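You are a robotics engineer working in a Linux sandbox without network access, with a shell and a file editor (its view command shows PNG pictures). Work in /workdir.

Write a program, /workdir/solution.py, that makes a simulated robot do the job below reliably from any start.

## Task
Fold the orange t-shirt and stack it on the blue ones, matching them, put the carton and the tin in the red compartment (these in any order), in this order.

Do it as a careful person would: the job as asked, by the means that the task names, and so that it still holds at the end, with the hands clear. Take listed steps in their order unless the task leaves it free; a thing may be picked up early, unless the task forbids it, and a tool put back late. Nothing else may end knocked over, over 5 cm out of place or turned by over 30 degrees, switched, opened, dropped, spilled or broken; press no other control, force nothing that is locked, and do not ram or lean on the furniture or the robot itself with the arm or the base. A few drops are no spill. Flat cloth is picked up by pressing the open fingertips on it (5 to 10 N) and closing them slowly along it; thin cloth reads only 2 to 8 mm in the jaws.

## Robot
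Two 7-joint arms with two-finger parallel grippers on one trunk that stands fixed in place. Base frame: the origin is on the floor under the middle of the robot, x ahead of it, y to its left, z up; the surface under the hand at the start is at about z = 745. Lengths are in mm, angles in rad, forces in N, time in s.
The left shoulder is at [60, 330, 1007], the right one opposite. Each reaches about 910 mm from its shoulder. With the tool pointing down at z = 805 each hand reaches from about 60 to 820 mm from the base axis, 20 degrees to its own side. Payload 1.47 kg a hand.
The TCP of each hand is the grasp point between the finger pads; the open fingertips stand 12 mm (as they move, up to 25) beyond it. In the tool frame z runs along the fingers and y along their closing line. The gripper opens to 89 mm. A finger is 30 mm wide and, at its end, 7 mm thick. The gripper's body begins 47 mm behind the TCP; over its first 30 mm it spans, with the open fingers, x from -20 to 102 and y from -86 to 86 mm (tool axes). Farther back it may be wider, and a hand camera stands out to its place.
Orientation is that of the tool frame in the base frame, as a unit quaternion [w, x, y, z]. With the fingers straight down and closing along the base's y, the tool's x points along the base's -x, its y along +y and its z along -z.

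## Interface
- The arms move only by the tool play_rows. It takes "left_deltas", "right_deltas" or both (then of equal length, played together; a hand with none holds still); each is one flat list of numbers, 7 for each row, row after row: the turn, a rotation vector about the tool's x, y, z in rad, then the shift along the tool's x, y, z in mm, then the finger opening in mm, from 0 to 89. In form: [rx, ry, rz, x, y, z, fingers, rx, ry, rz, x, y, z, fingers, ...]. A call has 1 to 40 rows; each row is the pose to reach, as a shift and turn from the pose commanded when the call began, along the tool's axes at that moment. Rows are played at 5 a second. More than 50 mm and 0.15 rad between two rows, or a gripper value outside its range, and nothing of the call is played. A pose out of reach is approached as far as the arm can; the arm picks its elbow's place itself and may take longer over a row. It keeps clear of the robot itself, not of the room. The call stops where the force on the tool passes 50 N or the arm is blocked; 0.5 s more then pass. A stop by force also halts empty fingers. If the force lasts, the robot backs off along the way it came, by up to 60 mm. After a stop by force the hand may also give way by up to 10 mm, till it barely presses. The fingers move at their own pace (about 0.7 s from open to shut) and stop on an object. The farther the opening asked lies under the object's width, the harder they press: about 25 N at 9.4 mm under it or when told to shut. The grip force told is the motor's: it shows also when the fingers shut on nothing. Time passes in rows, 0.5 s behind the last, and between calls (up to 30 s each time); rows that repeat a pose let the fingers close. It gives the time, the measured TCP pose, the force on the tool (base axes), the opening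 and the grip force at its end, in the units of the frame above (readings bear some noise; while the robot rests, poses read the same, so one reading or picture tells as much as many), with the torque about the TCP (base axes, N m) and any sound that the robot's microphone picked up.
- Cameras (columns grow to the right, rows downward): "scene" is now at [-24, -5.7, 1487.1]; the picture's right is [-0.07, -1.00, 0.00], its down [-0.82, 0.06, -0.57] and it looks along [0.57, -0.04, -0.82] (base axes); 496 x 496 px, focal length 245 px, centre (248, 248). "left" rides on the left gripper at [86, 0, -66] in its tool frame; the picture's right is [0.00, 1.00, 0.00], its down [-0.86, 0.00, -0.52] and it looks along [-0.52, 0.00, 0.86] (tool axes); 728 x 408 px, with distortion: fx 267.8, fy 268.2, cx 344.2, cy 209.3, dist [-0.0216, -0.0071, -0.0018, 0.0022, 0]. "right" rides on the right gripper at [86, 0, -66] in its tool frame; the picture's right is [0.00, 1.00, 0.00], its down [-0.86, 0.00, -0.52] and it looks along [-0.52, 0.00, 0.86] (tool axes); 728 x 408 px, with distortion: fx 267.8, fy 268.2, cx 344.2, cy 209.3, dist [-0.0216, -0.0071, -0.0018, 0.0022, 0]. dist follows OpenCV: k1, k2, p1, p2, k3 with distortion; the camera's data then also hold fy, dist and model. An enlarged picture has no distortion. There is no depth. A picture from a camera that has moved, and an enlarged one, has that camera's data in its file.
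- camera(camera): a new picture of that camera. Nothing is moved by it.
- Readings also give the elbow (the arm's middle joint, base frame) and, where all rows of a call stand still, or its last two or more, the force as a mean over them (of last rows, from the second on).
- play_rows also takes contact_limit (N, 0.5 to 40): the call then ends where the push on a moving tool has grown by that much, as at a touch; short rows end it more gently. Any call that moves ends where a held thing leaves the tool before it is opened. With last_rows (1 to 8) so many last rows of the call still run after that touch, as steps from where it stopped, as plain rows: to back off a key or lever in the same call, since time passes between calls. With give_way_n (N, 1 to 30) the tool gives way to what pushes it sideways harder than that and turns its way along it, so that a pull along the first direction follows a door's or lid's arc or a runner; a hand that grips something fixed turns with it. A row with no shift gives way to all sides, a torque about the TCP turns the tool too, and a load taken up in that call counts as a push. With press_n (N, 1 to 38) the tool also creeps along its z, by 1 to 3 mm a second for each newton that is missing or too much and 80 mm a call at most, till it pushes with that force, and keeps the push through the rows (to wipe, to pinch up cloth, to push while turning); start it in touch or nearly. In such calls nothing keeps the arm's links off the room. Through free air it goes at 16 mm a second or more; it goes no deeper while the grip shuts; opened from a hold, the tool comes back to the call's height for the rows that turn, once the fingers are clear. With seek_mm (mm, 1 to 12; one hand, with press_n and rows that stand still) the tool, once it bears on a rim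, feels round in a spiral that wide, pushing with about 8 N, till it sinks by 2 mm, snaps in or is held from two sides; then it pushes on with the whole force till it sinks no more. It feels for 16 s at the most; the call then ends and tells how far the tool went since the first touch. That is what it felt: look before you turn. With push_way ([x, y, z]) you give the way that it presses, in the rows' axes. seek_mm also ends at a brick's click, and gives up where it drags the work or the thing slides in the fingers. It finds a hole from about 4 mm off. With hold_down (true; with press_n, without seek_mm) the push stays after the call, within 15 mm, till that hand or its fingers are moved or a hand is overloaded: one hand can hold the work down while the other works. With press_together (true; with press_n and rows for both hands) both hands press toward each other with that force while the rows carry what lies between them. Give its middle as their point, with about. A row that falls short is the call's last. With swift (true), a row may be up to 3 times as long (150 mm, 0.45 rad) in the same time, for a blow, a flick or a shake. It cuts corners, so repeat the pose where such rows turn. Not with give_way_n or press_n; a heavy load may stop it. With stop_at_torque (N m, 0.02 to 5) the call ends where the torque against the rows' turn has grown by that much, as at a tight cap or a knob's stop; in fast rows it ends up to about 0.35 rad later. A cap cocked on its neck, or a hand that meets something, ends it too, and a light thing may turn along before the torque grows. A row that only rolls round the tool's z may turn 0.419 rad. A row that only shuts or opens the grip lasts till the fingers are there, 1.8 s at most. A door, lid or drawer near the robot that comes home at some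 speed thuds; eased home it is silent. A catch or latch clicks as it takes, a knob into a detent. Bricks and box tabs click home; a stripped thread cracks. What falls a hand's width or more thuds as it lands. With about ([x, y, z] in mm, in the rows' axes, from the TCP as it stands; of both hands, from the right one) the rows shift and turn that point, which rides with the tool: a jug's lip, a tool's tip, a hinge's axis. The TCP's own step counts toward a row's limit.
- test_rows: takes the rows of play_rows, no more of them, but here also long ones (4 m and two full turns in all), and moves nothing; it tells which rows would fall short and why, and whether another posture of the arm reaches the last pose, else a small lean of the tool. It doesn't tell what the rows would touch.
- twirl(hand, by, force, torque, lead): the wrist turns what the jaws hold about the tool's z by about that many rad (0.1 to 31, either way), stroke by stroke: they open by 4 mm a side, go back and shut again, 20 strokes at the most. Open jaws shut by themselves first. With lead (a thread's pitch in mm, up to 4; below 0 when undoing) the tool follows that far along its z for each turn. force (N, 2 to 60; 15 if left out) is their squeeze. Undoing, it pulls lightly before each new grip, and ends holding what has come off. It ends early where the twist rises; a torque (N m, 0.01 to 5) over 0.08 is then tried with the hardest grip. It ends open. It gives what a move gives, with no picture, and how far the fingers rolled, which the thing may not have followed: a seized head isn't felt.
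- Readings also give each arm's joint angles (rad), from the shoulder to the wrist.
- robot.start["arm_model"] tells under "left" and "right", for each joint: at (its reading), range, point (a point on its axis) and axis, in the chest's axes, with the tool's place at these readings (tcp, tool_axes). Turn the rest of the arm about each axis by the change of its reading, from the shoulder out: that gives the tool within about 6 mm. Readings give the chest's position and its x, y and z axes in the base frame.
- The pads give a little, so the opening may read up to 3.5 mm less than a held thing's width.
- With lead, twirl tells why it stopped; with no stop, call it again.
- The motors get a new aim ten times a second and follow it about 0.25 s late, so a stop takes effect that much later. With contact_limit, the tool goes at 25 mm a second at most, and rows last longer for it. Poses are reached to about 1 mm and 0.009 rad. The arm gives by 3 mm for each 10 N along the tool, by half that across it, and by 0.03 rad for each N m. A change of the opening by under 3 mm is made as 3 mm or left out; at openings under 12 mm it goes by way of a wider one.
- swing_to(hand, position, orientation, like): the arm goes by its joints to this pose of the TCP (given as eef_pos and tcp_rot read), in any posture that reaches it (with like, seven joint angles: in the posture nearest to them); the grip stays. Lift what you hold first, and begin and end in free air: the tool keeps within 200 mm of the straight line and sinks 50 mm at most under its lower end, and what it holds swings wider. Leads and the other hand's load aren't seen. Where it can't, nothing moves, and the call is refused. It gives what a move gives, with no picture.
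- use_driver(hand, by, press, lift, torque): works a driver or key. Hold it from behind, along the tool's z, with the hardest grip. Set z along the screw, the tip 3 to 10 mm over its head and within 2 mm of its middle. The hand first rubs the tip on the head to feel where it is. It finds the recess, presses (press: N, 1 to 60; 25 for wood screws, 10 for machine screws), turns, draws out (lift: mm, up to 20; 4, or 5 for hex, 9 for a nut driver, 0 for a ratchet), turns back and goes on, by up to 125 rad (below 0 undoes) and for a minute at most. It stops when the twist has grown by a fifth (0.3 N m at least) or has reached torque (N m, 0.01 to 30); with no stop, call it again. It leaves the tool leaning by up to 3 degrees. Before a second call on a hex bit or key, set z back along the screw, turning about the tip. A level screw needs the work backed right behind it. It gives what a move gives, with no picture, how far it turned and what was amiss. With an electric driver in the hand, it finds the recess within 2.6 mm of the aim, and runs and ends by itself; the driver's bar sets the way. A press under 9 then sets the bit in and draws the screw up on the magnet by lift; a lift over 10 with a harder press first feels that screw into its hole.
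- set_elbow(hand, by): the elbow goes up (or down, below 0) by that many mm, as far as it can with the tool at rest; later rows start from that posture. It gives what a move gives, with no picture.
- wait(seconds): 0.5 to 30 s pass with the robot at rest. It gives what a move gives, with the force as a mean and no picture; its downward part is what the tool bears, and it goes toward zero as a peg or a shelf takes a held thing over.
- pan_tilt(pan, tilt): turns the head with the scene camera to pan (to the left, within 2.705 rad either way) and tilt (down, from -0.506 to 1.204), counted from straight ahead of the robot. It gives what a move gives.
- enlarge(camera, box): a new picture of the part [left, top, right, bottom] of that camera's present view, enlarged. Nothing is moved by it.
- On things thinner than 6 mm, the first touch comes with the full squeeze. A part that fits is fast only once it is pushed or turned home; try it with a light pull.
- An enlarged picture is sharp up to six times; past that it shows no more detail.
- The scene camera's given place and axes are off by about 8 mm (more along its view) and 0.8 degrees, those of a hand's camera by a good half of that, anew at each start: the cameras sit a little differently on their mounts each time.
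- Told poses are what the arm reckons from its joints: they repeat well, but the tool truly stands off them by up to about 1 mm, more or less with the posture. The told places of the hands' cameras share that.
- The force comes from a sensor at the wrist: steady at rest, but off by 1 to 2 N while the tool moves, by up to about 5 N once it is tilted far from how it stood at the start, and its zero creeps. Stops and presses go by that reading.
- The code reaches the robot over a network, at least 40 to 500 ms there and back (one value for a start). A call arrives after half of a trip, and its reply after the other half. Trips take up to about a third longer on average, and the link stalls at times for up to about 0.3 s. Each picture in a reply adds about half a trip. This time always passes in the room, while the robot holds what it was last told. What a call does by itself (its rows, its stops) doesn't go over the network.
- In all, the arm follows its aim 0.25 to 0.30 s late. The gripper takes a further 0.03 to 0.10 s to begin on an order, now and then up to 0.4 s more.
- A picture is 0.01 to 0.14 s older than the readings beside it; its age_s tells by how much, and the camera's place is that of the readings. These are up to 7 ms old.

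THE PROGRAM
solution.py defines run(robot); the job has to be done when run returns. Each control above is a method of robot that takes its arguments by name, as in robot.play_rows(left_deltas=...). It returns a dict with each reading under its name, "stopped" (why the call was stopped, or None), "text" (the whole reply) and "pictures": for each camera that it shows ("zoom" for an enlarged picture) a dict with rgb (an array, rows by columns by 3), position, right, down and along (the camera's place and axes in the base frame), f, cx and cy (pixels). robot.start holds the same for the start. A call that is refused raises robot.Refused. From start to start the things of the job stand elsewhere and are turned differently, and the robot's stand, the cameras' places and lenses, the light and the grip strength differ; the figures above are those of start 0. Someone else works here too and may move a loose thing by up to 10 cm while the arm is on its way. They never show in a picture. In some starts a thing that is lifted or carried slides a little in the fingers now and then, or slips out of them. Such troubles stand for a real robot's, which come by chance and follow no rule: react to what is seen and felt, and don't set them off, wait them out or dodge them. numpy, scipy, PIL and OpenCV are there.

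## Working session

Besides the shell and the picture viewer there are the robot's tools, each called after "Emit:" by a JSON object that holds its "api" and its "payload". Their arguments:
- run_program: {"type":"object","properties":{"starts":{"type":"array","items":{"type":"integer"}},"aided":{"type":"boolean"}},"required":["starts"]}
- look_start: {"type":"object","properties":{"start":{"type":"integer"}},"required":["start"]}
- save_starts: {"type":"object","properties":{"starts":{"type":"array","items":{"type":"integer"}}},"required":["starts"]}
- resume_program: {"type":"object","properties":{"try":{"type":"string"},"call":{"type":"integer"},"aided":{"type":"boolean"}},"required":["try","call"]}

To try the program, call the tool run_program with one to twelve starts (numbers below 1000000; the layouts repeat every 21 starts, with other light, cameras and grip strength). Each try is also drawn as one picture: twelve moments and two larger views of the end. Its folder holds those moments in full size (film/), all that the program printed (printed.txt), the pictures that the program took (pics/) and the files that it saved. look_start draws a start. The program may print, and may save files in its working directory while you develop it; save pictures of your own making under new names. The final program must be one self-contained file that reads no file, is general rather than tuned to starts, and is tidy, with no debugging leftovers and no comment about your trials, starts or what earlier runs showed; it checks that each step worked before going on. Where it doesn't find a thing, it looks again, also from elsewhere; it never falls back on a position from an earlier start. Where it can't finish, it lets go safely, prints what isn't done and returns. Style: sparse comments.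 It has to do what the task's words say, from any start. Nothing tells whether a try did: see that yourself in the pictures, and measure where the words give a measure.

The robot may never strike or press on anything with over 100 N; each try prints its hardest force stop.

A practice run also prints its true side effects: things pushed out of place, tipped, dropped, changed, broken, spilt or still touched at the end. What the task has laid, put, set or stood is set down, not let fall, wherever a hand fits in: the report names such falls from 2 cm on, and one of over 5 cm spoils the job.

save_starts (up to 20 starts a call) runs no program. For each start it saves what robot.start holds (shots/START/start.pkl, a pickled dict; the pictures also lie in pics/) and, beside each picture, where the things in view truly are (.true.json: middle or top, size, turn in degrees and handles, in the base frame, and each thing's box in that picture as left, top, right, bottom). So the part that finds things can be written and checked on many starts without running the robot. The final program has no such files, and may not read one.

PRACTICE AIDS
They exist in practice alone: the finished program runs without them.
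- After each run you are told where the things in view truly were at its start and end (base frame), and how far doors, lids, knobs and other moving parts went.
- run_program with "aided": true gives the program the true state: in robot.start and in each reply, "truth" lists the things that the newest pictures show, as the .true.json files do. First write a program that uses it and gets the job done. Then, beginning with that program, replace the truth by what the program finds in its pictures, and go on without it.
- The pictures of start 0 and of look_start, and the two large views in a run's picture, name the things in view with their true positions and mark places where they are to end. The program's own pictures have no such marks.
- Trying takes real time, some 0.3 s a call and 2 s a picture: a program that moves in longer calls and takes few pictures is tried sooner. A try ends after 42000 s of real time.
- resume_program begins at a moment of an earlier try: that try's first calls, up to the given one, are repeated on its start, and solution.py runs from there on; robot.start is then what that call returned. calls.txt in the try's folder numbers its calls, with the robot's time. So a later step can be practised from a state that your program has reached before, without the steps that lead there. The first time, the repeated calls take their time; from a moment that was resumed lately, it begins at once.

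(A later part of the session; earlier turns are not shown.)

View /workdir/tmp/all.png

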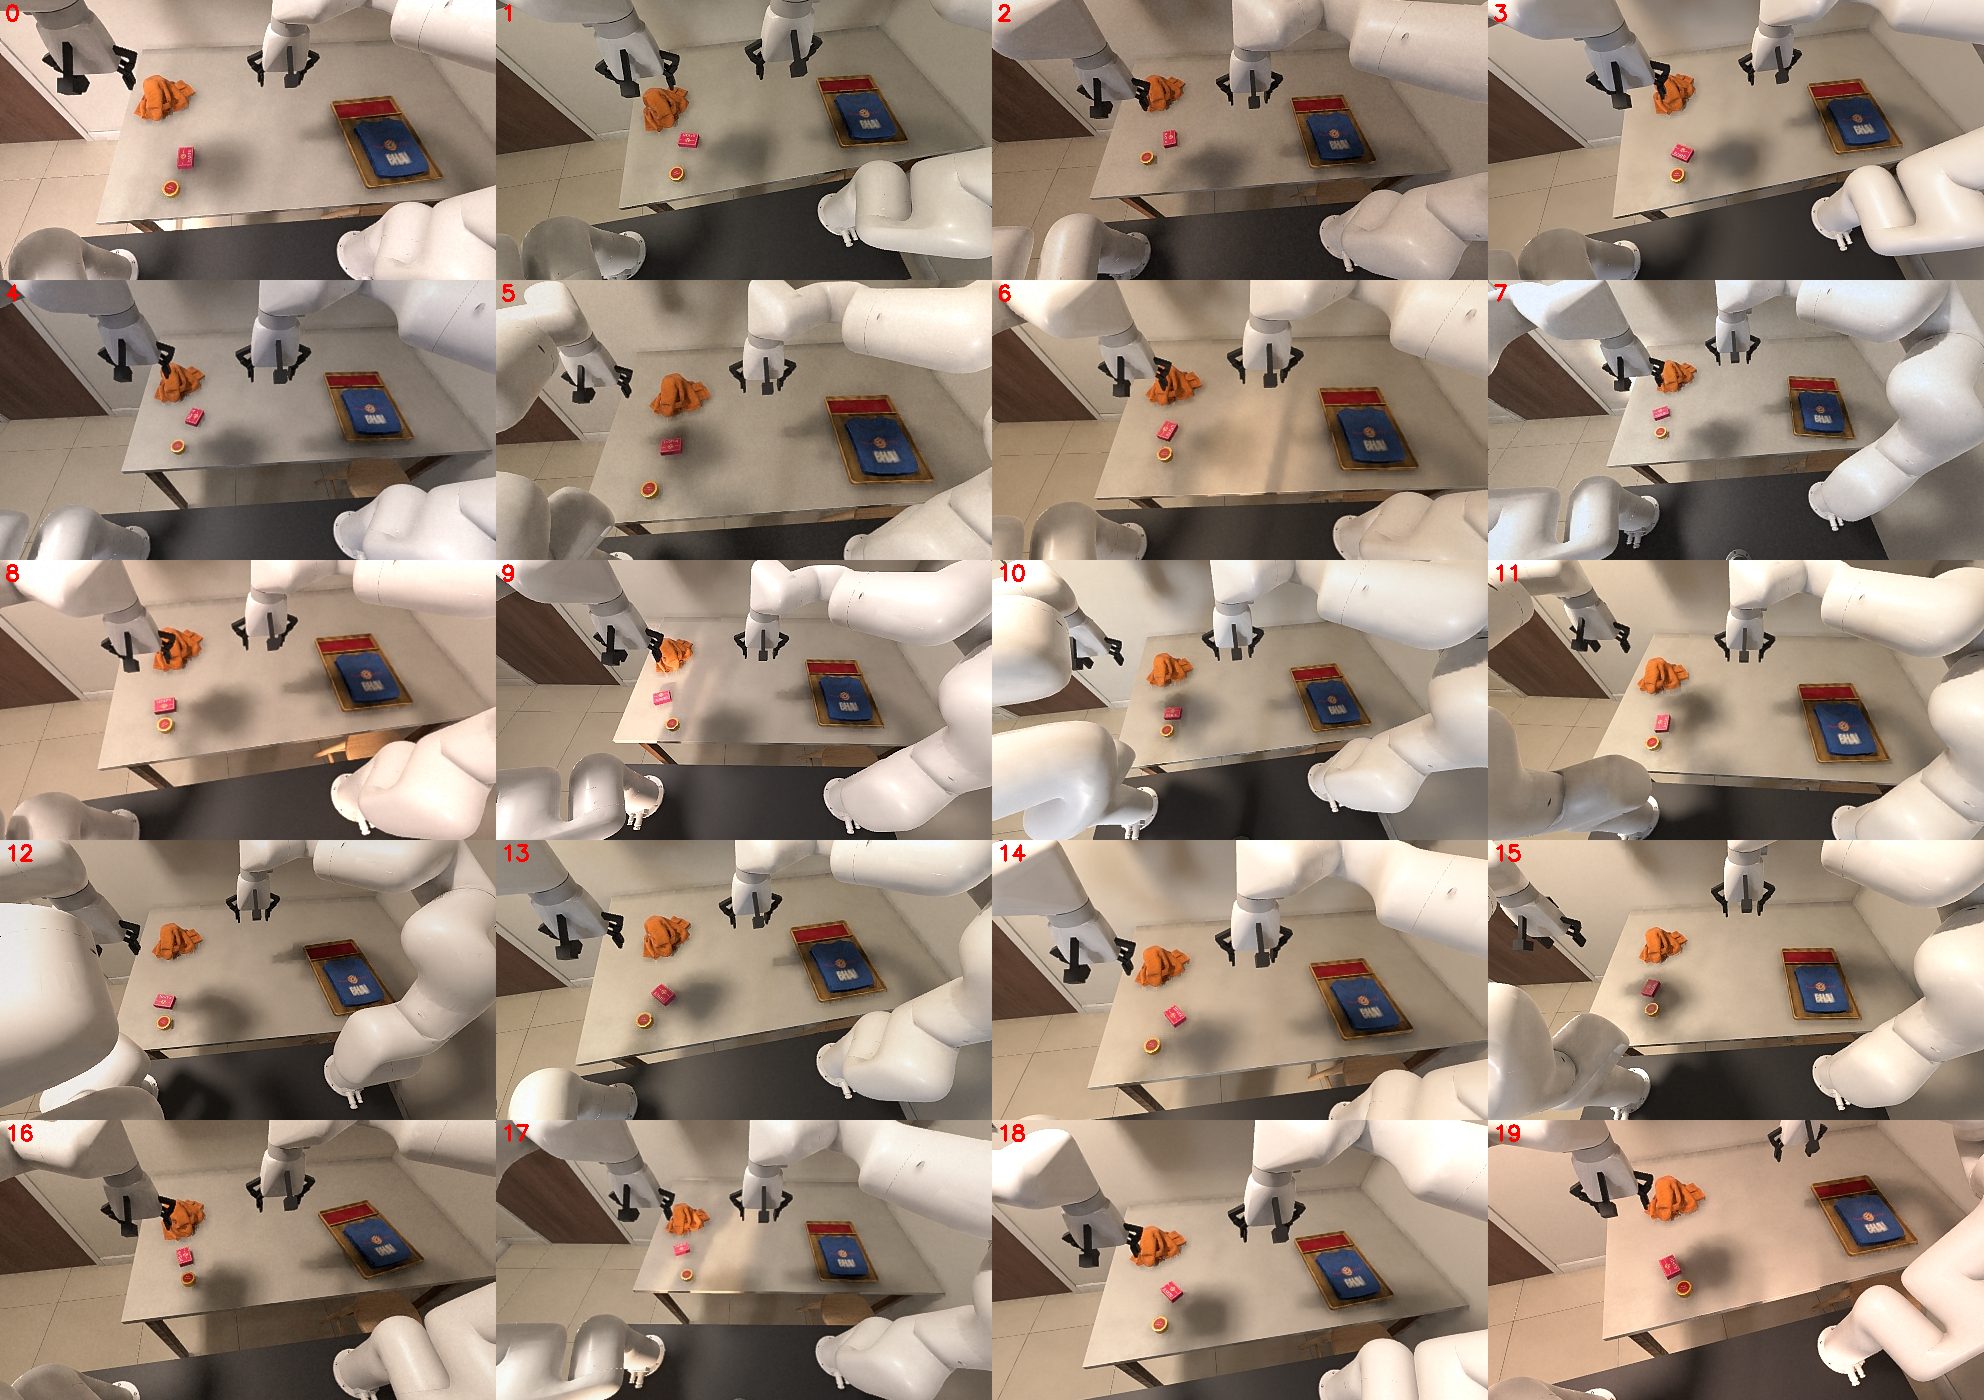

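```bash
cd /workdir; mkdir -p dev; cat > dev/base.py <<'E'
import numpy as np, cv2, pickle, time
from scipy.spatial.transform import Rotation as Rot

HANDS = ("left", "right")
DOWN = np.diag([-1.0, 1.0, -1.0])

def rz(a): return Rot.from_rotvec([0, 0, a]).as_matrix()
def ry(a): return Rot.from_rotvec([0, a, 0]).as_matrix()
def rx(a): return Rot.from_rotvec([a, 0, 0]).as_matrix()
def down(yaw=0.0, pitch=0.0):
    return rz(yaw) @ ry(pitch) @ DOWN

class Bot:
    def __init__(s, robot):
        s.r = robot
        s.last = robot.start
        s.grip = {h: robot.start[h + "_grip_width"] for h in HANDS}
        s.log = []
    def note(s, rep, tag=""):
        if "left_eef_pos" in rep: s.last = rep
        s.log.append((tag, rep))
        return rep
    def pos(s, h): return np.array(s.last[h + "_eef_pos"], float)
    def rot(s, h):
        w, x, y, z = s.last[h + "_tcp_rot"]
        return Rot.from_quat([x, y, z, w]).as_matrix()
    def force(s, h): return np.array(s.last[h + "_wrist_force"], float)
    def width(s, h): return s.last[h + "_grip_width"]
    def play(s, rows, tag="", **kw):
        n = max(len(v) for v in rows.values())
        rep = None
        for a in range(0, n, 40):
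            args = {}
            for h, v in rows.items():
                p0, R0 = s.pos(h), s.rot(h)
                flat = []
                for i in range(a, min(n, a + 40)):
                    p, R, g = v[min(i, len(v) - 1)]
                    flat += list(Rot.from_matrix(R0.T @ R).as_rotvec()) + list(R0.T @ (p - p0)) + [g]
                    s.grip[h] = g
                args[h + "_deltas"] = [float(x) for x in flat]
            rep = s.note(s.r.play_rows(**args, **kw), tag)
            if rep["stopped"]:
                print("stopped", tag, rep["stopped"])
                break
        return rep
    def go(s, step=45, turn=0.13, hold=0, tag="", kw={}, **goals):
        legs = max(len(g) if isinstance(g, list) else 1 for g in goals.values())
        cur = {h: (s.pos(h), s.rot(h), s.grip[h]) for h in goals}
        rows = {h: [] for h in goals}
        for k in range(legs):
            nxt = {}
            for h, g in goals.items():
                g = g[min(k, len(g) - 1)] if isinstance(g, list) else g
                g = tuple(g) + (None,) * (3 - len(g))
                nxt[h] = (cur[h][0] if g[0] is None else np.array(g[0], float), cur[h][1] if g[1] is None else g[1], cur[h][2] if g[2] is None else g[2])
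            rv = {h: Rot.from_matrix(nxt[h][1] @ cur[h][1].T).as_rotvec() for h in goals}
            n = max(1, *[int(np.ceil(max(np.linalg.norm(nxt[h][0] - cur[h][0]) / step, np.linalg.norm(rv[h]) / turn))) for h in goals])
            for i in range(1, n + 1):
                for h in goals:
                    t = i / n
                    rows[h].append((cur[h][0] + t * (nxt[h][0] - cur[h][0]), Rot.from_rotvec(rv[h] * t).as_matrix() @ cur[h][1], nxt[h][2]))
            cur = nxt
        for h in goals: rows[h] += [rows[h][-1]] * hold
        return s.play(rows, tag, **kw)
    def pic(s, cam, tag=""):
        return s.note(s.r.camera(camera=cam), tag)["pictures"][cam]
    def zoom(s, cam, box, tag=""):
        return s.note(s.r.enlarge(camera=cam, box=[int(b) for b in box]), tag)["pictures"]["zoom"]
    def dump(s):
        pickle.dump(s.log, open("log.pkl", "wb"))

def cam_pose(at, yaw=0.0, tilt=0.0):
    """Tool pose that puts the hand camera at `at`, looking down, leaning forward by tilt."""
    R = down(yaw, np.arctan2(0.5166, 0.8563) - tilt)
    return np.array(at, float) - R @ np.array([86, 0, -66.0]), R
E
cat > dev/e1.py <<'E'
def run(robot):
    b = Bot(robot)
    T = {t['name']: t for t in robot.start['truth']} if isinstance(robot.start['truth'], list) else robot.start['truth']
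    print(robot.start['truth'])
    c = T['orange t-shirt']['centre']; k = T['red compartment']['top']
    t0=time.time()
    rep = b.go(left=cam_pose([c[0]-60, c[1], 1080],0,0.2), right=cam_pose([k[0]-120, k[1], 1120]))
    print(time.time()-t0, rep['text'], list(rep), list(rep['pictures']))
    print(rep.get('truth'))
    b.pic('left'); b.pic('right')
    b.zoom('left', [204, 70, 484, 350]); b.zoom('right', [164, 20, 524, 380])
    print(b.log[-1][1]['text'], b.log[-1][1].get('truth'))
    print({k:(v.shape if k=='rgb' else v) for k,v in b.log[-1][1]['pictures']['zoom'].items()})
    b.go(right=cam_pose([k[0]-400, k[1], 950],0,0.9))
    b.zoom('right', [164, 20, 524, 380])
    b.go(right=cam_pose([k[0]-60, k[1], 980],0,0))
    b.zoom('right', [164, 20, 524, 380])
    b.go(left=([350, 600, 1100], DOWN), right=([350, -650, 1100], DOWN))
    b.pic('scene')
    b.zoom('scene', [100, 100, 400, 400])
    b.dump()
E
cat dev/base.py dev/e1.py > solution.py
```

```text
(no output)
```

Emit:
{"api": "run_program", "payload": {"starts": [0], "aided": true}}

```text
start 0: the program ran to its end; ended at 13 s after 12 calls; force stops 0; side effects: none; picture: runs/003_start0/film.png
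truly, at the start (base frame, mm): orange t-shirt middle [657.0, 272.0, 777.0], its own corners (two of the hem, then the upper outer ends) [[578.0, 278.0, 746.0], [651.0, 276.0, 746.0], [693.0, 167.0, 746.0], [613.0, 356.0, 746.0]], the middle of its top edge [737.0, 238.0, 750.0], 21% lying open; carton middle [389.0, 164.0, 757.0], turned 0.0 degrees; red compartment top [561.0, -519.0, 750.0], turned -86.0 degrees; tin middle [281.0, 200.0, 758.0], turned -113.0 degrees
truly, at the end (base frame, mm): orange t-shirt middle [657.0, 272.0, 777.0], its own corners (two of the hem, then the upper outer ends) [[578.0, 278.0, 746.0], [651.0, 276.0, 746.0], [693.0, 167.0, 746.0], [613.0, 356.0, 746.0]], the middle of its top edge [737.0, 238.0, 750.0], 21% lying open; carton middle [389.0, 164.0, 757.0], turned 0.0 degrees; red compartment top [561.0, -519.0, 750.0], turned -86.0 degrees; tin middle [281.0, 200.0, 758.0], turned -113.0 degrees; folded blue t-shirt middle [382.0, -530.0, 781.0], turned -86.0 degrees; folded blue t-shirt middle [389.0, -528.0, 760.0], turned -86.0 degrees; gift tray middle [428.0, -527.0, 756.0], turned -86.0 degrees
.0], [750.0, 215.0, 747.0], [600.0, 380.0, 748.0]], 'top_z': 856.0, 'own_corners': [[578.0, 278.0, 746.0], [651.0, 276.0, 746.0], [693.0, 167.0, 746.0], [613.0, 356.0, 746.0]], 'lies_open': 0.21, 'neck': [737.0, 238.0, 750.0]}, {'name': 'carton', 'centre': [389.0, 164.0, 757.0], 'size': [70.0, 50.0, 24.0], 'yaw': 0.0, 'tilt': 0, 'foot_top_z': [745.0, 769.0]}, {'name': 'red compartment', 'top': [561.0, -519.0, 750.0], 'size': [248.0, 80.0], 'yaw': -86.0}, {'name': 'tin', 'centre': [281.0, 200.0, 758.0], 'size': [50.0, 50.0, 26.0], 'yaw': -113.0, 'tilt': 0, 'foot_top_z': [745.0, 771.0]}, {'name': 'folded blue t-shirt', 'centre':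 [382.0, -530.0, 781.0], 'size': [189.0, 229.0, 21.0], 'yaw': -86.0, 'tilt': 0, 'foot_top_z': [771.0, 792.0]}, {'name': 'gift tray', 'centre': [428.0, -527.0, 756.0], 'size': [260.0, 360.0, 22.0], 'yaw': -86.0, 'tilt': 0, 'foot_top_z': [745.0, 767.0]}, {'name': 'folded blue t-shirt', 'centre': [389.0, -528.0, 760.0], 'size': [189.0, 229.0, 21.0], 'yaw': -86.0, 'tilt': 0, 'foot_top_z': [748.0, 772.0]}]
1.10 times; it has an f, cx and cy of its own [{'name': 'orange t-shirt', 'centre': [657.0, 272.0, 777.0], 'corners': [[564.0, 336.0, 749.0], [689.0, 148.0, 753.0], [750.0, 215.0, 747.0], [600.0, 380.0, 748.0]], 'top_z': 856.0, 'own_corners': [[578.0, 278.0, 746.0], [651.0, 276.0, 746.0], [693.0, 167.0, 746.0], [613.0, 356.0, 746.0]], 'lies_open': 0.21, 'neck': [737.0, 238.0, 750.0]}, {'name': 'carton', 'centre': [389.0, 164.0, 757.0], 'size': [70.0, 50.0, 24.0], 'yaw': 0.0, 'tilt': 0, 'foot_top_z': [745.0, 769.0]}, {'name': 'red compartment', 'top': [561.0, -519.0, 750.0], 'size': [248.0, 80.0], 'yaw': -86.0}, {'name': 'tin', 'centre': [281.0, 200.0, 758.0], 'size': [50.0, 50.0, 26.0], 'yaw': -113.0, 'tilt': 0, 'foot_top_z': [745.0, 771.0]}, {'name': 'folded blue t-shirt', 'centre': [382.0, -530.0, 781.0], 'size': [189.0, 229.0, 21.0], 'yaw': -86.0, 'tilt': 0, 'foot_top_z': [771.0, 792.0]}, {'name': 'gift tray', 'centre': [428.0, -527.0, 756.0], 'size': [260.0, 360.0, 22.0], 'yaw': -86.0, 'tilt': 0, 'foot_top_z': [745.0, 767.0]}, {'name': 'folded blue t-shirt', 'centre': [389.0, -528.0, 760.0], 'size': [189.0, 229.0, 21.0], 'yaw': -86.0, 'tilt': 0, 'foot_top_z': [748.0, 772.0]}]
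{'position': array([ 440. , -519.3, 1120.3]), 'right': array([ 0.0018,  1.    , -0.0022]), 'down': array([ 1.0e+00, -1.8e-03, -7.0e-04]), 'along': array([-7.0e-04, -2.2e-03, -1.0e+00]), 'f': 295.2, 'cx': 365.4, 'cy': 214.1, 'age_s': 0.027, 'rgb': (409, 728, 3)}
```

```bash
cd /workdir; ls -R runs/003_start0; cat runs/003_start0/calls.txt; sed -n 2,30p runs/003_start0/printed.txt | cut -c1-600
```

```text
runs/003_start0:
calls.txt
film
film.png
log.pkl
pics
printed.txt
solution.py

runs/003_start0/film:
00_0s.png
01_0s.png
02_7s.png
03_7s.png
04_7s.png
05_13s.png
06_13s.png
07_13s.png
08_13s.png
09_13s.png
10_13s.png
11_13s.png

runs/003_start0/pics:
000_left.json
000_left.png
000_right.json
000_right.png
000_scene.json
000_scene.png
002_left.json
002_left.png
003_right.json
003_right.png
004_zoom.json
004_zoom.png
005_zoom.json
005_zoom.png
008_zoom.json
008_zoom.png
010_zoom.json
010_zoom.png
013_scene.json
013_scene.png
014_zoom.json
014_zoom.png
1 3.8 s play_rows
2 3.9 s camera
3 4.0 s camera
4 4.2 s enlarge
5 4.3 s enlarge
6 7.2 s play_rows
7 7.3 s enlarge
8 9.5 s play_rows
9 9.6 s enlarge
10 12.8 s play_rows
11 12.9 s camera
12 13.1 s enlarge
6.558130741119385 t: 3.8
left_eef_pos: [649.5, 272.4, 990.7]
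left_tcp_rot: [-0.169, 0.0, 0.986, 0.001]
left_wrist_force: [0.3, 0.0, 0.4]
left_torque: [-0.02, 0.02, 0.0]
left_grip_width: 88.8
left_gripper_force: 0.1
left_joint angles: [0.086, 1.021, 0.0, 0.384, 0.03, 2.073, -3.047]
left_elbow: [335.9, 307.0, 1115.1]
left hand out of reach, approached as far as the arm can: row 9 (row 9: joint 7 at its end (1 is at the shoulder); short by 6.0 mm and 0.0 rad)
right_eef_pos: [480.3, -519.1, 1019.8]
right_tcp_rot: [-0.269, 0.0, 0.963, -0.001]
right_wrist_force: [0.2, -0.3, 0.3]
right_torque: [0.04, -0.01, -0.03]
right_grip_width: 88.8
right_gripper_force: 0.2
right_joint angles: [2.004, -0.834, -1.745, 1.295, -0.75, 2.169, -3.004]
right_elbow: [200.9, -511.2, 1197.0]
left joints allow a turn about the tool's z of: [0.0, -6.283]
right joints allow a turn about the tool's z of: [6.283, -0.175]
chest position: [0.0, -0.1, 1007.0]
chest axes: [[1.0, 0.0, 0.0], [0.0, 1.0, 0.0], [0.0, 0.0, 1.0]]
head pan, tilt: [-0.073, 0.96] ['stopped', 'text', 't', 'left_eef_pos', 'left_tcp_rot', 'left_wrist_force', 'left_torque', 'left_grip_width', 'left_gripper_force', 'left_joint angles', 'left_elbow', 'left hand out of reach, approached as far as the arm can', 'right_eef_pos', 'right_tcp_rot', 'right_wrist_force', 'right_torque', 'right_grip_width', 'right_gripper_force', 'right_joint angles', 'right_elbow', "left joints allow a turn about the tool's z of", "right joints allow a turn about the tool's z of", 'chest position', 'chest axes', 'head pan, tilt', 'truth', 'pictures'] []
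[{'name': 'orange t-shirt', 'centre': [657.0, 272.0, 777.0], 'corners': [[564.0, 336.0, 749.0], [689.0, 148.0, 753.0], [750.0, 215.0, 747.0], [600.0, 380.0, 748.0]], 'top_z': 856.0, 'own_corners': [[578.0, 278.0, 746.0], [651.0, 276.0, 746.0], [693.0, 167.0, 746.0], [613.0, 356.0, 746.0]], 'lies_open': 0.21, 'neck': [737.0, 238.0, 750.0]}, {'name': 'carton', 'centre': [389.0, 164.0, 757.0], 'size': [70.0, 50.0, 24.0], 'yaw': 0.0, 'tilt': 0, 'foot_top_z': [745.0, 769.0]}, {'name': 'red compartment', 'top': [561.0, -519.0, 750.0], 'size': [248.0, 80.0], 'yaw': -86.0}, {'name': 'tin', 'centre': [
1.10 times; it has an f, cx and cy of its own [{'name': 'orange t-shirt', 'centre': [657.0, 272.0, 777.0], 'corners': [[564.0, 336.0, 749.0], [689.0, 148.0, 753.0], [750.0, 215.0, 747.0], [600.0, 380.0, 748.0]], 'top_z': 856.0, 'own_corners': [[578.0, 278.0, 746.0], [651.0, 276.0, 746.0], [693.0, 167.0, 746.0], [613.0, 356.0, 746.0]], 'lies_open': 0.21, 'neck': [737.0, 238.0, 750.0]}, {'name': 'carton', 'centre': [389.0, 164.0, 757.0], 'size': [70.0, 50.0, 24.0], 'yaw': 0.0, 'tilt': 0, 'foot_top_z': [745.0, 769.0]}, {'name': 'red compartment', 'top': [561.0, -519.0, 750.0], 'size': [248.0, 80.
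{'position': array([ 440. , -519.3, 1120.3]), 'right': array([ 0.0018,  1.    , -0.0022]), 'down': array([ 1.0e+00, -1.8e-03, -7.0e-04]), 'along': array([-7.0e-04, -2.2e-03, -1.0e+00]), 'f': 295.2, 'cx': 365.4, 'cy': 214.1, 'age_s': 0.027, 'rgb': (409, 728, 3)}
```

View /workdir/runs/003_start0/film.png

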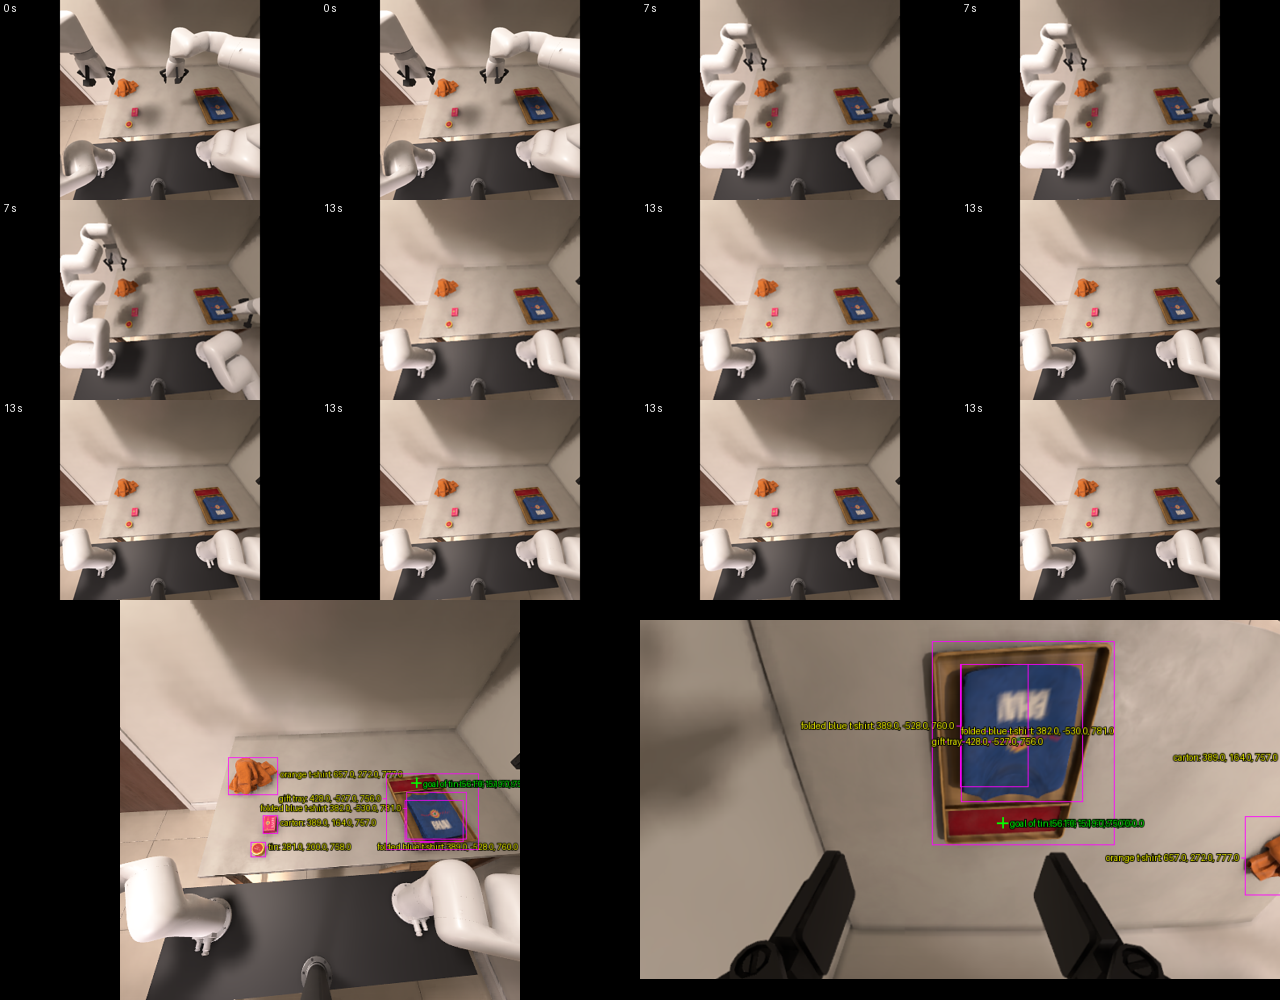

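View /workdir/runs/003_start0/pics/004_zoom.png

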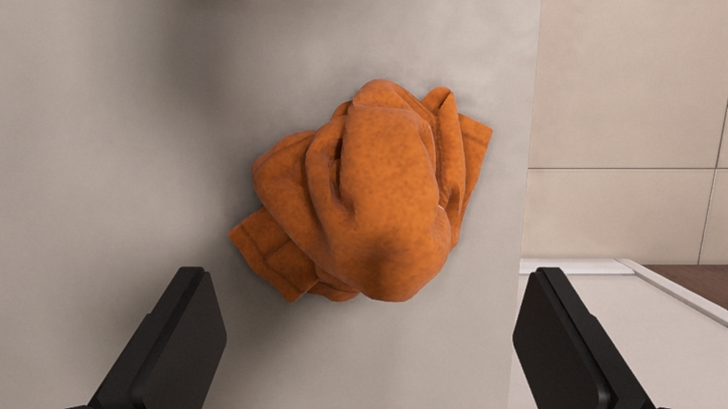

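View /workdir/runs/003_start0/pics/005_zoom.png

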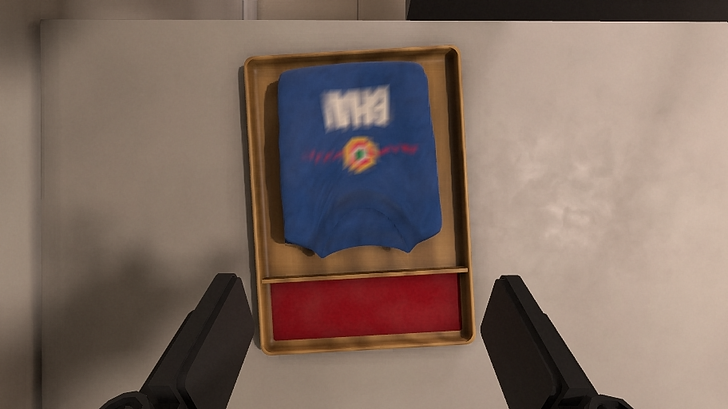

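View /workdir/runs/003_start0/pics/008_zoom.png

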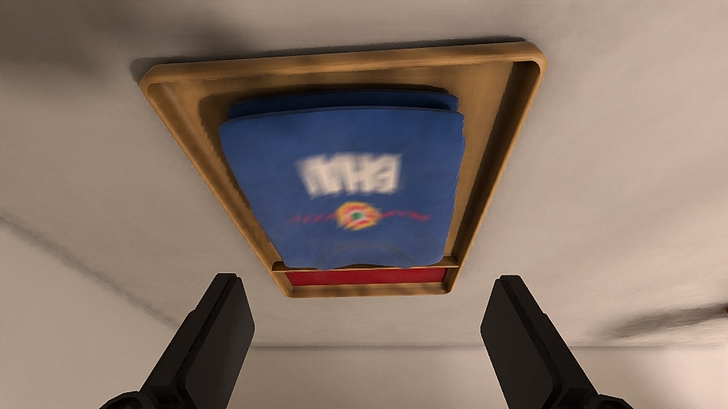

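View /workdir/runs/003_start0/pics/010_zoom.png

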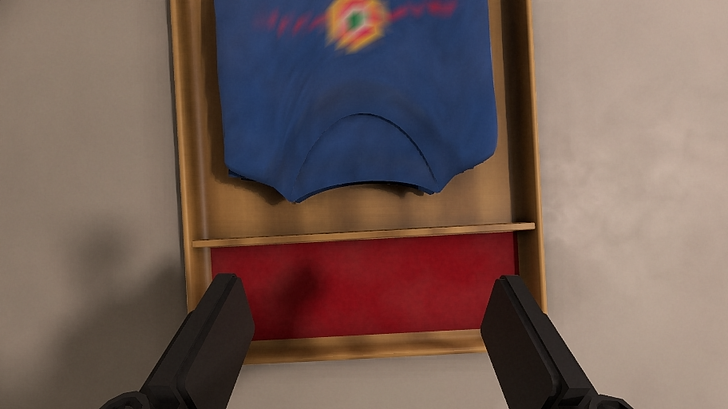

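View /workdir/runs/003_start0/pics/014_zoom.png

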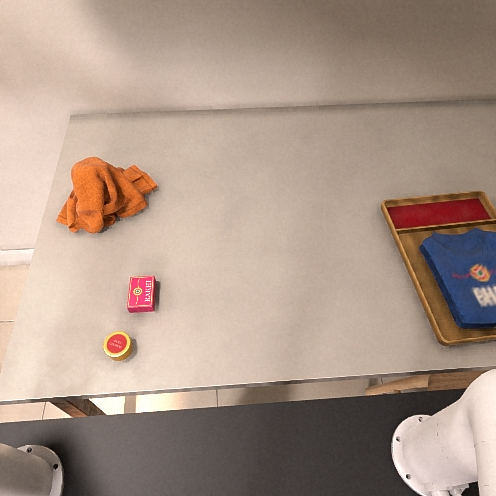

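```bash
cd /workdir; cat > dev/e2.py <<'E'
def show(b, tag, t0=[time.time()]):
    r=b.last
    T=[t for t in r.get('truth',[]) if t['name'].startswith('orange')]
    print(tag, 't',r['t'],'real %.0f'%(time.time()-t0[0]), *[(h[0], r[h+'_eef_pos'], r[h+'_wrist_force'], r[h+'_grip_width'], r[h+'_gripper_force']) for h in HANDS], [k+str(v) for k,v in r.items() if 'reach' in k], r['stopped'])
    if T: print('     ', {k:T[0].get(k) for k in ('own_corners','neck','lies_open')})
def pinch(b, h, xy, R, w=40, z=745):
    b.go(**{h:[([*xy, z+130], R, w), ([*xy, z+32], R, w)]}); show(b,'above')
    p=b.pos(h)
    b.play({h:[(p,R,w)]*4}, press_n=7); show(b,'pressed')
    p=b.pos(h)
    b.play({h:[(p,R,g) for g in np.linspace(w,0,8)]+[(p,R,0)]*2}, press_n=7); show(b,'closed')
def run(robot):
    b = Bot(robot)
    T = {t['name']: t for t in robot.start['truth']}
    s = T['orange t-shirt']; c=np.array(s['centre'][:2])
    q = np.array(s['own_corners'][2][:2]); q = q + (c-q)/np.linalg.norm(c-q)*22
    R = down(0.8)
    b.go(right=([350,-500,1100],DOWN)); show(b,'park')
    pinch(b,'left',q,R)
    b.go(left=([*q,900],R)); show(b,'lift'); b.pic('scene')
    b.go(left=([520,50,1150],R)); show(b,'lift'); b.pic('scene')
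    b.go(left=([480,0,1400],down(0.8,-0.6)), hold=5); show(b,'lift'); b.pic('scene')
    b.go(right=([450,-420,1100], down(np.pi/2,-1.0))); show(b,'look'); b.pic('right')
    b.dump()
E
cat dev/base.py dev/e2.py > solution.py
```

```text
(no output)
```

Emit:
{"api": "run_program", "payload": {"starts": [0], "aided": true}}

```text
start 0: the program ran to its end; ended at 25 s after 12 calls; force stops 0; side effects: gift tee is still touched; picture: runs/004_start0/film.png
truly, at the start (base frame, mm): orange t-shirt middle [657.0, 272.0, 777.0], its own corners (two of the hem, then the upper outer ends) [[578.0, 278.0, 746.0], [651.0, 276.0, 746.0], [693.0, 167.0, 746.0], [613.0, 356.0, 746.0]], the middle of its top edge [737.0, 238.0, 750.0], 21% lying open; carton middle [389.0, 164.0, 757.0], turned 0.0 degrees; red compartment top [561.0, -519.0, 750.0], turned -86.0 degrees; tin middle [281.0, 200.0, 758.0], turned -113.0 degrees
truly, at the end (base frame, mm): orange t-shirt middle [526.0, 62.0, 988.0], its own corners (two of the hem, then the upper outer ends) [[572.0, 129.0, 778.0], [521.0, 11.0, 938.0], [504.0, 31.0, 1199.0], [530.0, 51.0, 787.0]], the middle of its top edge [476.0, 19.0, 1005.0], 9% lying open; carton middle [389.0, 164.0, 757.0], turned 0.0 degrees; red compartment top [561.0, -519.0, 750.0], turned -86.0 degrees; tin middle [281.0, 200.0, 758.0], turned -113.0 degrees; folded blue t-shirt middle [382.0, -530.0, 781.0], turned -86.0 degrees; folded blue t-shirt middle [389.0, -528.0, 760.0], turned -86.0 degrees; gift tray middle [428.0, -527.0, 756.0], turned -86.0 degrees
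, 'neck': [737.0, 238.0, 750.0], 'lies_open': 0.21}
above t 5.6 real 21 ('l', [685.3, 188.3, 777.3], [0.0, 0.0, 1.5], 40.0, 0.3) ('r', [350.0, -500.0, 1099.7], [0.2, 0.1, 0.4], 88.8, 0.1) [] None
      {'own_corners': [[578.0, 278.0, 746.0], [651.0, 274.0, 746.0], [692.0, 168.0, 746.0], [613.0, 356.0, 746.0]], 'neck': [739.0, 236.0, 750.0], 'lies_open': 0.2}
pressed t 7.1 real 51 ('l', [686.8, 187.6, 774.6], [-1.3, 0.0, 5.6], 40.4, 0.8) ('r', [349.9, -500.0, 1099.7], [0.2, 0.1, 0.1], 88.8, 0.2) [] None
      {'own_corners': [[578.0, 278.0, 746.0], [651.0, 274.0, 746.0], [693.0, 168.0, 746.0], [613.0, 356.0, 746.0]], 'neck': [739.0, 235.0, 749.0], 'lies_open': 0.21}
closed t 14.9 real 239 ('l', [687.0, 188.5, 774.4], [0.3, 0.1, 6.2], 7.2, 5.0) ('r', [349.9, -500.0, 1099.7], [0.2, -0.1, 0.4], 88.8, 0.0) [] None
      {'own_corners': [[578.0, 276.0, 746.0], [657.0, 265.0, 746.0], [684.0, 178.0, 746.0], [613.0, 356.0, 746.0]], 'neck': [747.0, 234.0, 749.0], 'lies_open': 0.21}
lift t 16.7 real 265 ('l', [685.3, 187.4, 895.4], [0.1, -0.1, -0.1], 4.0, 24.8) ('r', [350.1, -499.9, 1099.7], [0.3, -0.1, 0.5], 88.8, 0.0) [] None
      {'own_corners': [[578.0, 276.0, 746.0], [663.0, 255.0, 746.0], [679.0, 180.0, 864.0], [613.0, 356.0, 746.0]], 'neck': [748.0, 233.0, 750.0], 'lies_open': 0.2}
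lift t 19.2 real 297 ('l', [519.1, 50.0, 1149.5], [0.2, -0.1, -0.5], 4.0, 25.0) ('r', [350.1, -500.0, 1099.7], [0.0, -0.2, 0.2], 88.8, 0.1) [] None
      {'own_corners': [[558.0, 182.0, 747.0], [505.0, -13.0, 860.0], [513.0, 43.0, 1118.0], [573.0, -3.0, 746.0]], 'neck': [461.0, 44.0, 926.0], 'lies_open': 0.18}
lift t 20.8 real 318 ('l', [505.7, 34.0, 1231.9], [0.3, -0.2, -0.4], 4.0, 25.2) ('r', [350.1, -500.0, 1099.7], [0.2, -0.1, 0.2], 88.8, 0.1) ['left hand out of reach, approached as far as the arm canrow 3 (row 3: the arm is stretched; short by 45.0 mm and 0.105 rad)'] None
      {'own_corners': [[562.0, 124.0, 776.0], [514.0, 11.0, 938.0], [504.0, 32.0, 1199.0], [521.0, 49.0, 787.0]], 'neck': [474.0, 7.0, 1008.0], 'lies_open': 0.1}
look t 24.8 real 367 ('l', [505.9, 34.1, 1232.0], [0.2, -0.2, -0.7], 4.0, 24.7) ('r', [418.5, -446.0, 1100.6], [0.5, -0.1, 0.6], 88.8, 0.1) ["right hand out of reach, approached as far as the arm canrow 10 (row 10: the arm would meet the robot's body; short by 4.0 mm and 0.052 rad)"] None
      {'own_corners': [[572.0, 128.0, 777.0], [522.0, 11.0, 938.0], [504.0, 32.0, 1199.0], [530.0, 51.0, 787.0]], 'neck': [476.0, 19.0, 1005.0], 'lies_open': 0.1}
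```

```bash
cd /workdir; d=$(ls -d runs/* | tail -1); cat $d/printed.txt; ls $d/pics
```

```text
park t 2.4 real 4 ('l', [382.7, 260.0, 1116.9], [0.1, -0.1, 0.1], 88.8, 0.0) ('r', [349.7, -500.4, 1099.3], [0.4, 0.1, 0.4], 88.8, 0.1) [] None
      {'own_corners': [[578.0, 278.0, 746.0], [651.0, 276.0, 746.0], [693.0, 167.0, 746.0], [613.0, 356.0, 746.0]], 'neck': [737.0, 238.0, 750.0], 'lies_open': 0.21}
above t 5.6 real 21 ('l', [685.3, 188.3, 777.3], [0.0, 0.0, 1.5], 40.0, 0.3) ('r', [350.0, -500.0, 1099.7], [0.2, 0.1, 0.4], 88.8, 0.1) [] None
      {'own_corners': [[578.0, 278.0, 746.0], [651.0, 274.0, 746.0], [692.0, 168.0, 746.0], [613.0, 356.0, 746.0]], 'neck': [739.0, 236.0, 750.0], 'lies_open': 0.2}
pressed t 7.1 real 51 ('l', [686.8, 187.6, 774.6], [-1.3, 0.0, 5.6], 40.4, 0.8) ('r', [349.9, -500.0, 1099.7], [0.2, 0.1, 0.1], 88.8, 0.2) [] None
      {'own_corners': [[578.0, 278.0, 746.0], [651.0, 274.0, 746.0], [693.0, 168.0, 746.0], [613.0, 356.0, 746.0]], 'neck': [739.0, 235.0, 749.0], 'lies_open': 0.21}
closed t 14.9 real 239 ('l', [687.0, 188.5, 774.4], [0.3, 0.1, 6.2], 7.2, 5.0) ('r', [349.9, -500.0, 1099.7], [0.2, -0.1, 0.4], 88.8, 0.0) [] None
      {'own_corners': [[578.0, 276.0, 746.0], [657.0, 265.0, 746.0], [684.0, 178.0, 746.0], [613.0, 356.0, 746.0]], 'neck': [747.0, 234.0, 749.0], 'lies_open': 0.21}
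lift t 16.7 real 265 ('l', [685.3, 187.4, 895.4], [0.1, -0.1, -0.1], 4.0, 24.8) ('r', [350.1, -499.9, 1099.7], [0.3, -0.1, 0.5], 88.8, 0.0) [] None
      {'own_corners': [[578.0, 276.0, 746.0], [663.0, 255.0, 746.0], [679.0, 180.0, 864.0], [613.0, 356.0, 746.0]], 'neck': [748.0, 233.0, 750.0], 'lies_open': 0.2}
lift t 19.2 real 297 ('l', [519.1, 50.0, 1149.5], [0.2, -0.1, -0.5], 4.0, 25.0) ('r', [350.1, -500.0, 1099.7], [0.0, -0.2, 0.2], 88.8, 0.1) [] None
      {'own_corners': [[558.0, 182.0, 747.0], [505.0, -13.0, 860.0], [513.0, 43.0, 1118.0], [573.0, -3.0, 746.0]], 'neck': [461.0, 44.0, 926.0], 'lies_open': 0.18}
lift t 20.8 real 318 ('l', [505.7, 34.0, 1231.9], [0.3, -0.2, -0.4], 4.0, 25.2) ('r', [350.1, -500.0, 1099.7], [0.2, -0.1, 0.2], 88.8, 0.1) ['left hand out of reach, approached as far as the arm canrow 3 (row 3: the arm is stretched; short by 45.0 mm and 0.105 rad)'] None
      {'own_corners': [[562.0, 124.0, 776.0], [514.0, 11.0, 938.0], [504.0, 32.0, 1199.0], [521.0, 49.0, 787.0]], 'neck': [474.0, 7.0, 1008.0], 'lies_open': 0.1}
look t 24.8 real 367 ('l', [505.9, 34.1, 1232.0], [0.2, -0.2, -0.7], 4.0, 24.7) ('r', [418.5, -446.0, 1100.6], [0.5, -0.1, 0.6], 88.8, 0.1) ["right hand out of reach, approached as far as the arm canrow 10 (row 10: the arm would meet the robot's body; short by 4.0 mm and 0.052 rad)"] None
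      {'own_corners': [[572.0, 128.0, 777.0], [522.0, 11.0, 938.0], [504.0, 32.0, 1199.0], [530.0, 51.0, 787.0]], 'neck': [476.0, 19.0, 1005.0], 'lies_open': 0.1}
000_left.json
000_left.png
000_right.json
000_right.png
000_scene.json
000_scene.png
008_scene.json
008_scene.png
010_scene.json
010_scene.png
012_scene.json
012_scene.png
014_right.json
014_right.png
```

```bash
cd /workdir; cat > tmp/mont.py <<'E'
import sys,cv2,numpy as np
out=sys.argv[1]; cols=int(sys.argv[2]); ims=[]
for f in sys.argv[3:]:
    im=cv2.imread(f); cv2.putText(im,'/'.join(f.split('/')[-3::2]),(4,16),0,0.5,(0,255,0),1); ims.append(im)
H=max(i.shape[0] for i in ims); rows=[]
for r in range(0,len(ims),cols):
    h=max(i.shape[0] for i in ims[r:r+cols])
    rows.append(np.hstack([np.pad(i,((0,h-i.shape[0]),(0,2),(0,0))) for i in ims[r:r+cols]]))
W=max(r.shape[1] for r in rows)
cv2.imwrite(out,np.vstack([np.pad(r,((0,2),(0,W-r.shape[1]),(0,0))) for r in rows]))
E
d=runs/004_start0/pics; python3 tmp/mont.py tmp/a.png 2 $d/008_scene.png $d/010_scene.png $d/012_scene.png $d/014_right.png
```

```text
(no output)
```

View /workdir/tmp/a.png

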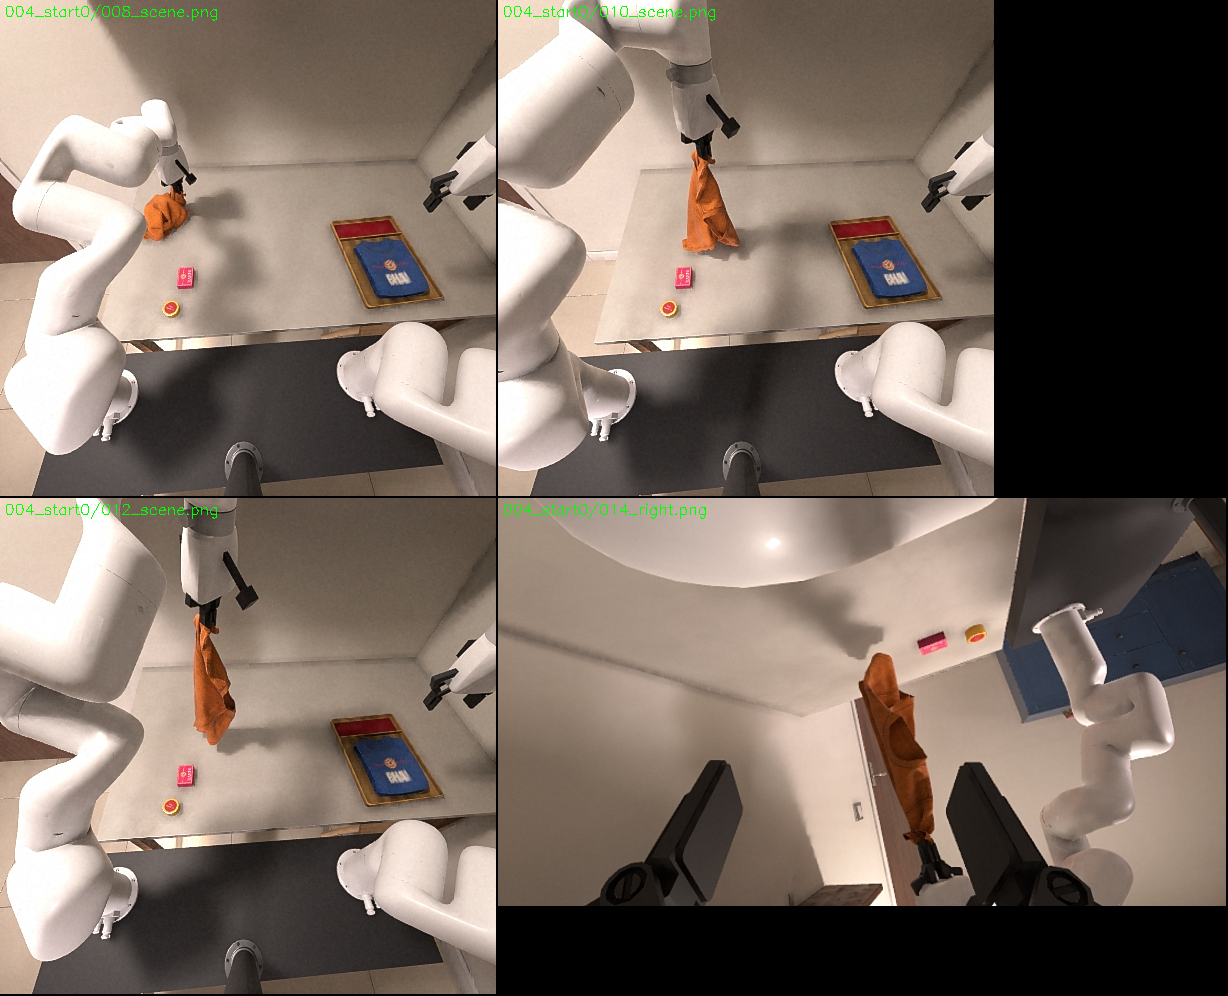

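```bash
cd /workdir; which gcc cc g++ clang tcc rustc go node; python3 -m pip list 2>/dev/null; cat >> dev/base.py <<'E'

def show(b, tag, t0=[time.time()]):
    r=b.last
    T=[t for t in r.get('truth',[]) if t['name'].startswith('orange')]
    print(tag, 't',r['t'],'real %.0f'%(time.time()-t0[0]), *[(h[0], r[h+'_eef_pos'], r[h+'_wrist_force'], r[h+'_grip_width'], r[h+'_gripper_force']) for h in HANDS], [k+str(v) for k,v in r.items() if 'reach' in k], r['stopped'] or '')
    if T: print('     ', {k:T[0].get(k) for k in ('own_corners','neck','lies_open')})
E
cat > dev/e3.py <<'E'
def run(robot):
    b = Bot(robot)
    R=down(-0.5); h='right'; xy=[450,-120]
    for w in (89,70,55,40,25,12,0):
        b.go(right=([*xy,790],R,w),hold=2)
        b.go(right=([*xy,771 if w<60 else 765],R,w)); show(b,'near %d'%w)
        p=b.pos(h)
        b.play({h:[(p,R,w)]*8}, press_n=7); show(b,'pressed %d'%w)
    b.go(right=([*xy,800],R,40),hold=2); show(b,'up')
    p=b.pos(h)
    b.play({h:[(p+[0,0,0.5*i],R,g) for i,g in enumerate(np.linspace(40,0,8))]}); show(b,'close8')
    b.play({h:[(p,R,40)]}); show(b,'open1')
    b.play({h:[(p,R,0)]}); show(b,'close1')
    b.play({h:[(p+[0,0,3],R,40)]}); show(b,'open1 move')
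    b.play({h:[(p+[0,0,0],R,0)]}); show(b,'close1 move')
    b.go(right=([*xy,900],R,40)); show(b,'up')
    rep=robot.test_rows(right_deltas=[0,0,0,-300,200,0,40, 0,0,0,-400,300,0,40]); print(rep)
    b.go(right=([450,-300,1000],down(-1.5),40),left=([450,300,1000],down(1.5),40)); show(b,'turn')
    b.go(right=([450,-300,1000],down(-3),40),left=([450,300,1000],down(3),40)); show(b,'turn'); print(b.last['text'])
    b.go(right=([450,-100,900],down(-4.71),40),left=([450,100,900],down(4.71),40)); show(b,'turn'); print(b.last['text']); b.pic('scene')
    b.go(right=([450,-50,900],down(-4.71),40),left=([450,50,900],down(4.71),40)); show(b,'turn'); print(b.last['text']); b.pic('scene')
    b.go(right=([450,-95,900],down(-3.14),20),left=([450,95,900],down(3.14),20)); show(b,'turn'); print(b.last['text']); b.pic('scene')
    b.go(right=([450,-60,900],down(-3.14),20),left=([450,60,900],down(3.14),20)); show(b,'turn'); print(b.last['text']); b.pic('scene')
    b.dump()
E
cat dev/base.py dev/e3.py > solution.py
```

```text
which: no gcc in (/usr/local/sbin:/usr/local/bin:/usr/sbin:/usr/bin:/sbin:/bin)
which: no cc in (/usr/local/sbin:/usr/local/bin:/usr/sbin:/usr/bin:/sbin:/bin)
which: no g++ in (/usr/local/sbin:/usr/local/bin:/usr/sbin:/usr/bin:/sbin:/bin)
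which: no clang in (/usr/local/sbin:/usr/local/bin:/usr/sbin:/usr/bin:/sbin:/bin)
which: no tcc in (/usr/local/sbin:/usr/local/bin:/usr/sbin:/usr/bin:/sbin:/bin)
which: no rustc in (/usr/local/sbin:/usr/local/bin:/usr/sbin:/usr/bin:/sbin:/bin)
which: no go in (/usr/local/sbin:/usr/local/bin:/usr/sbin:/usr/bin:/sbin:/bin)
which: no node in (/usr/local/sbin:/usr/local/bin:/usr/sbin:/usr/bin:/sbin:/bin)
```

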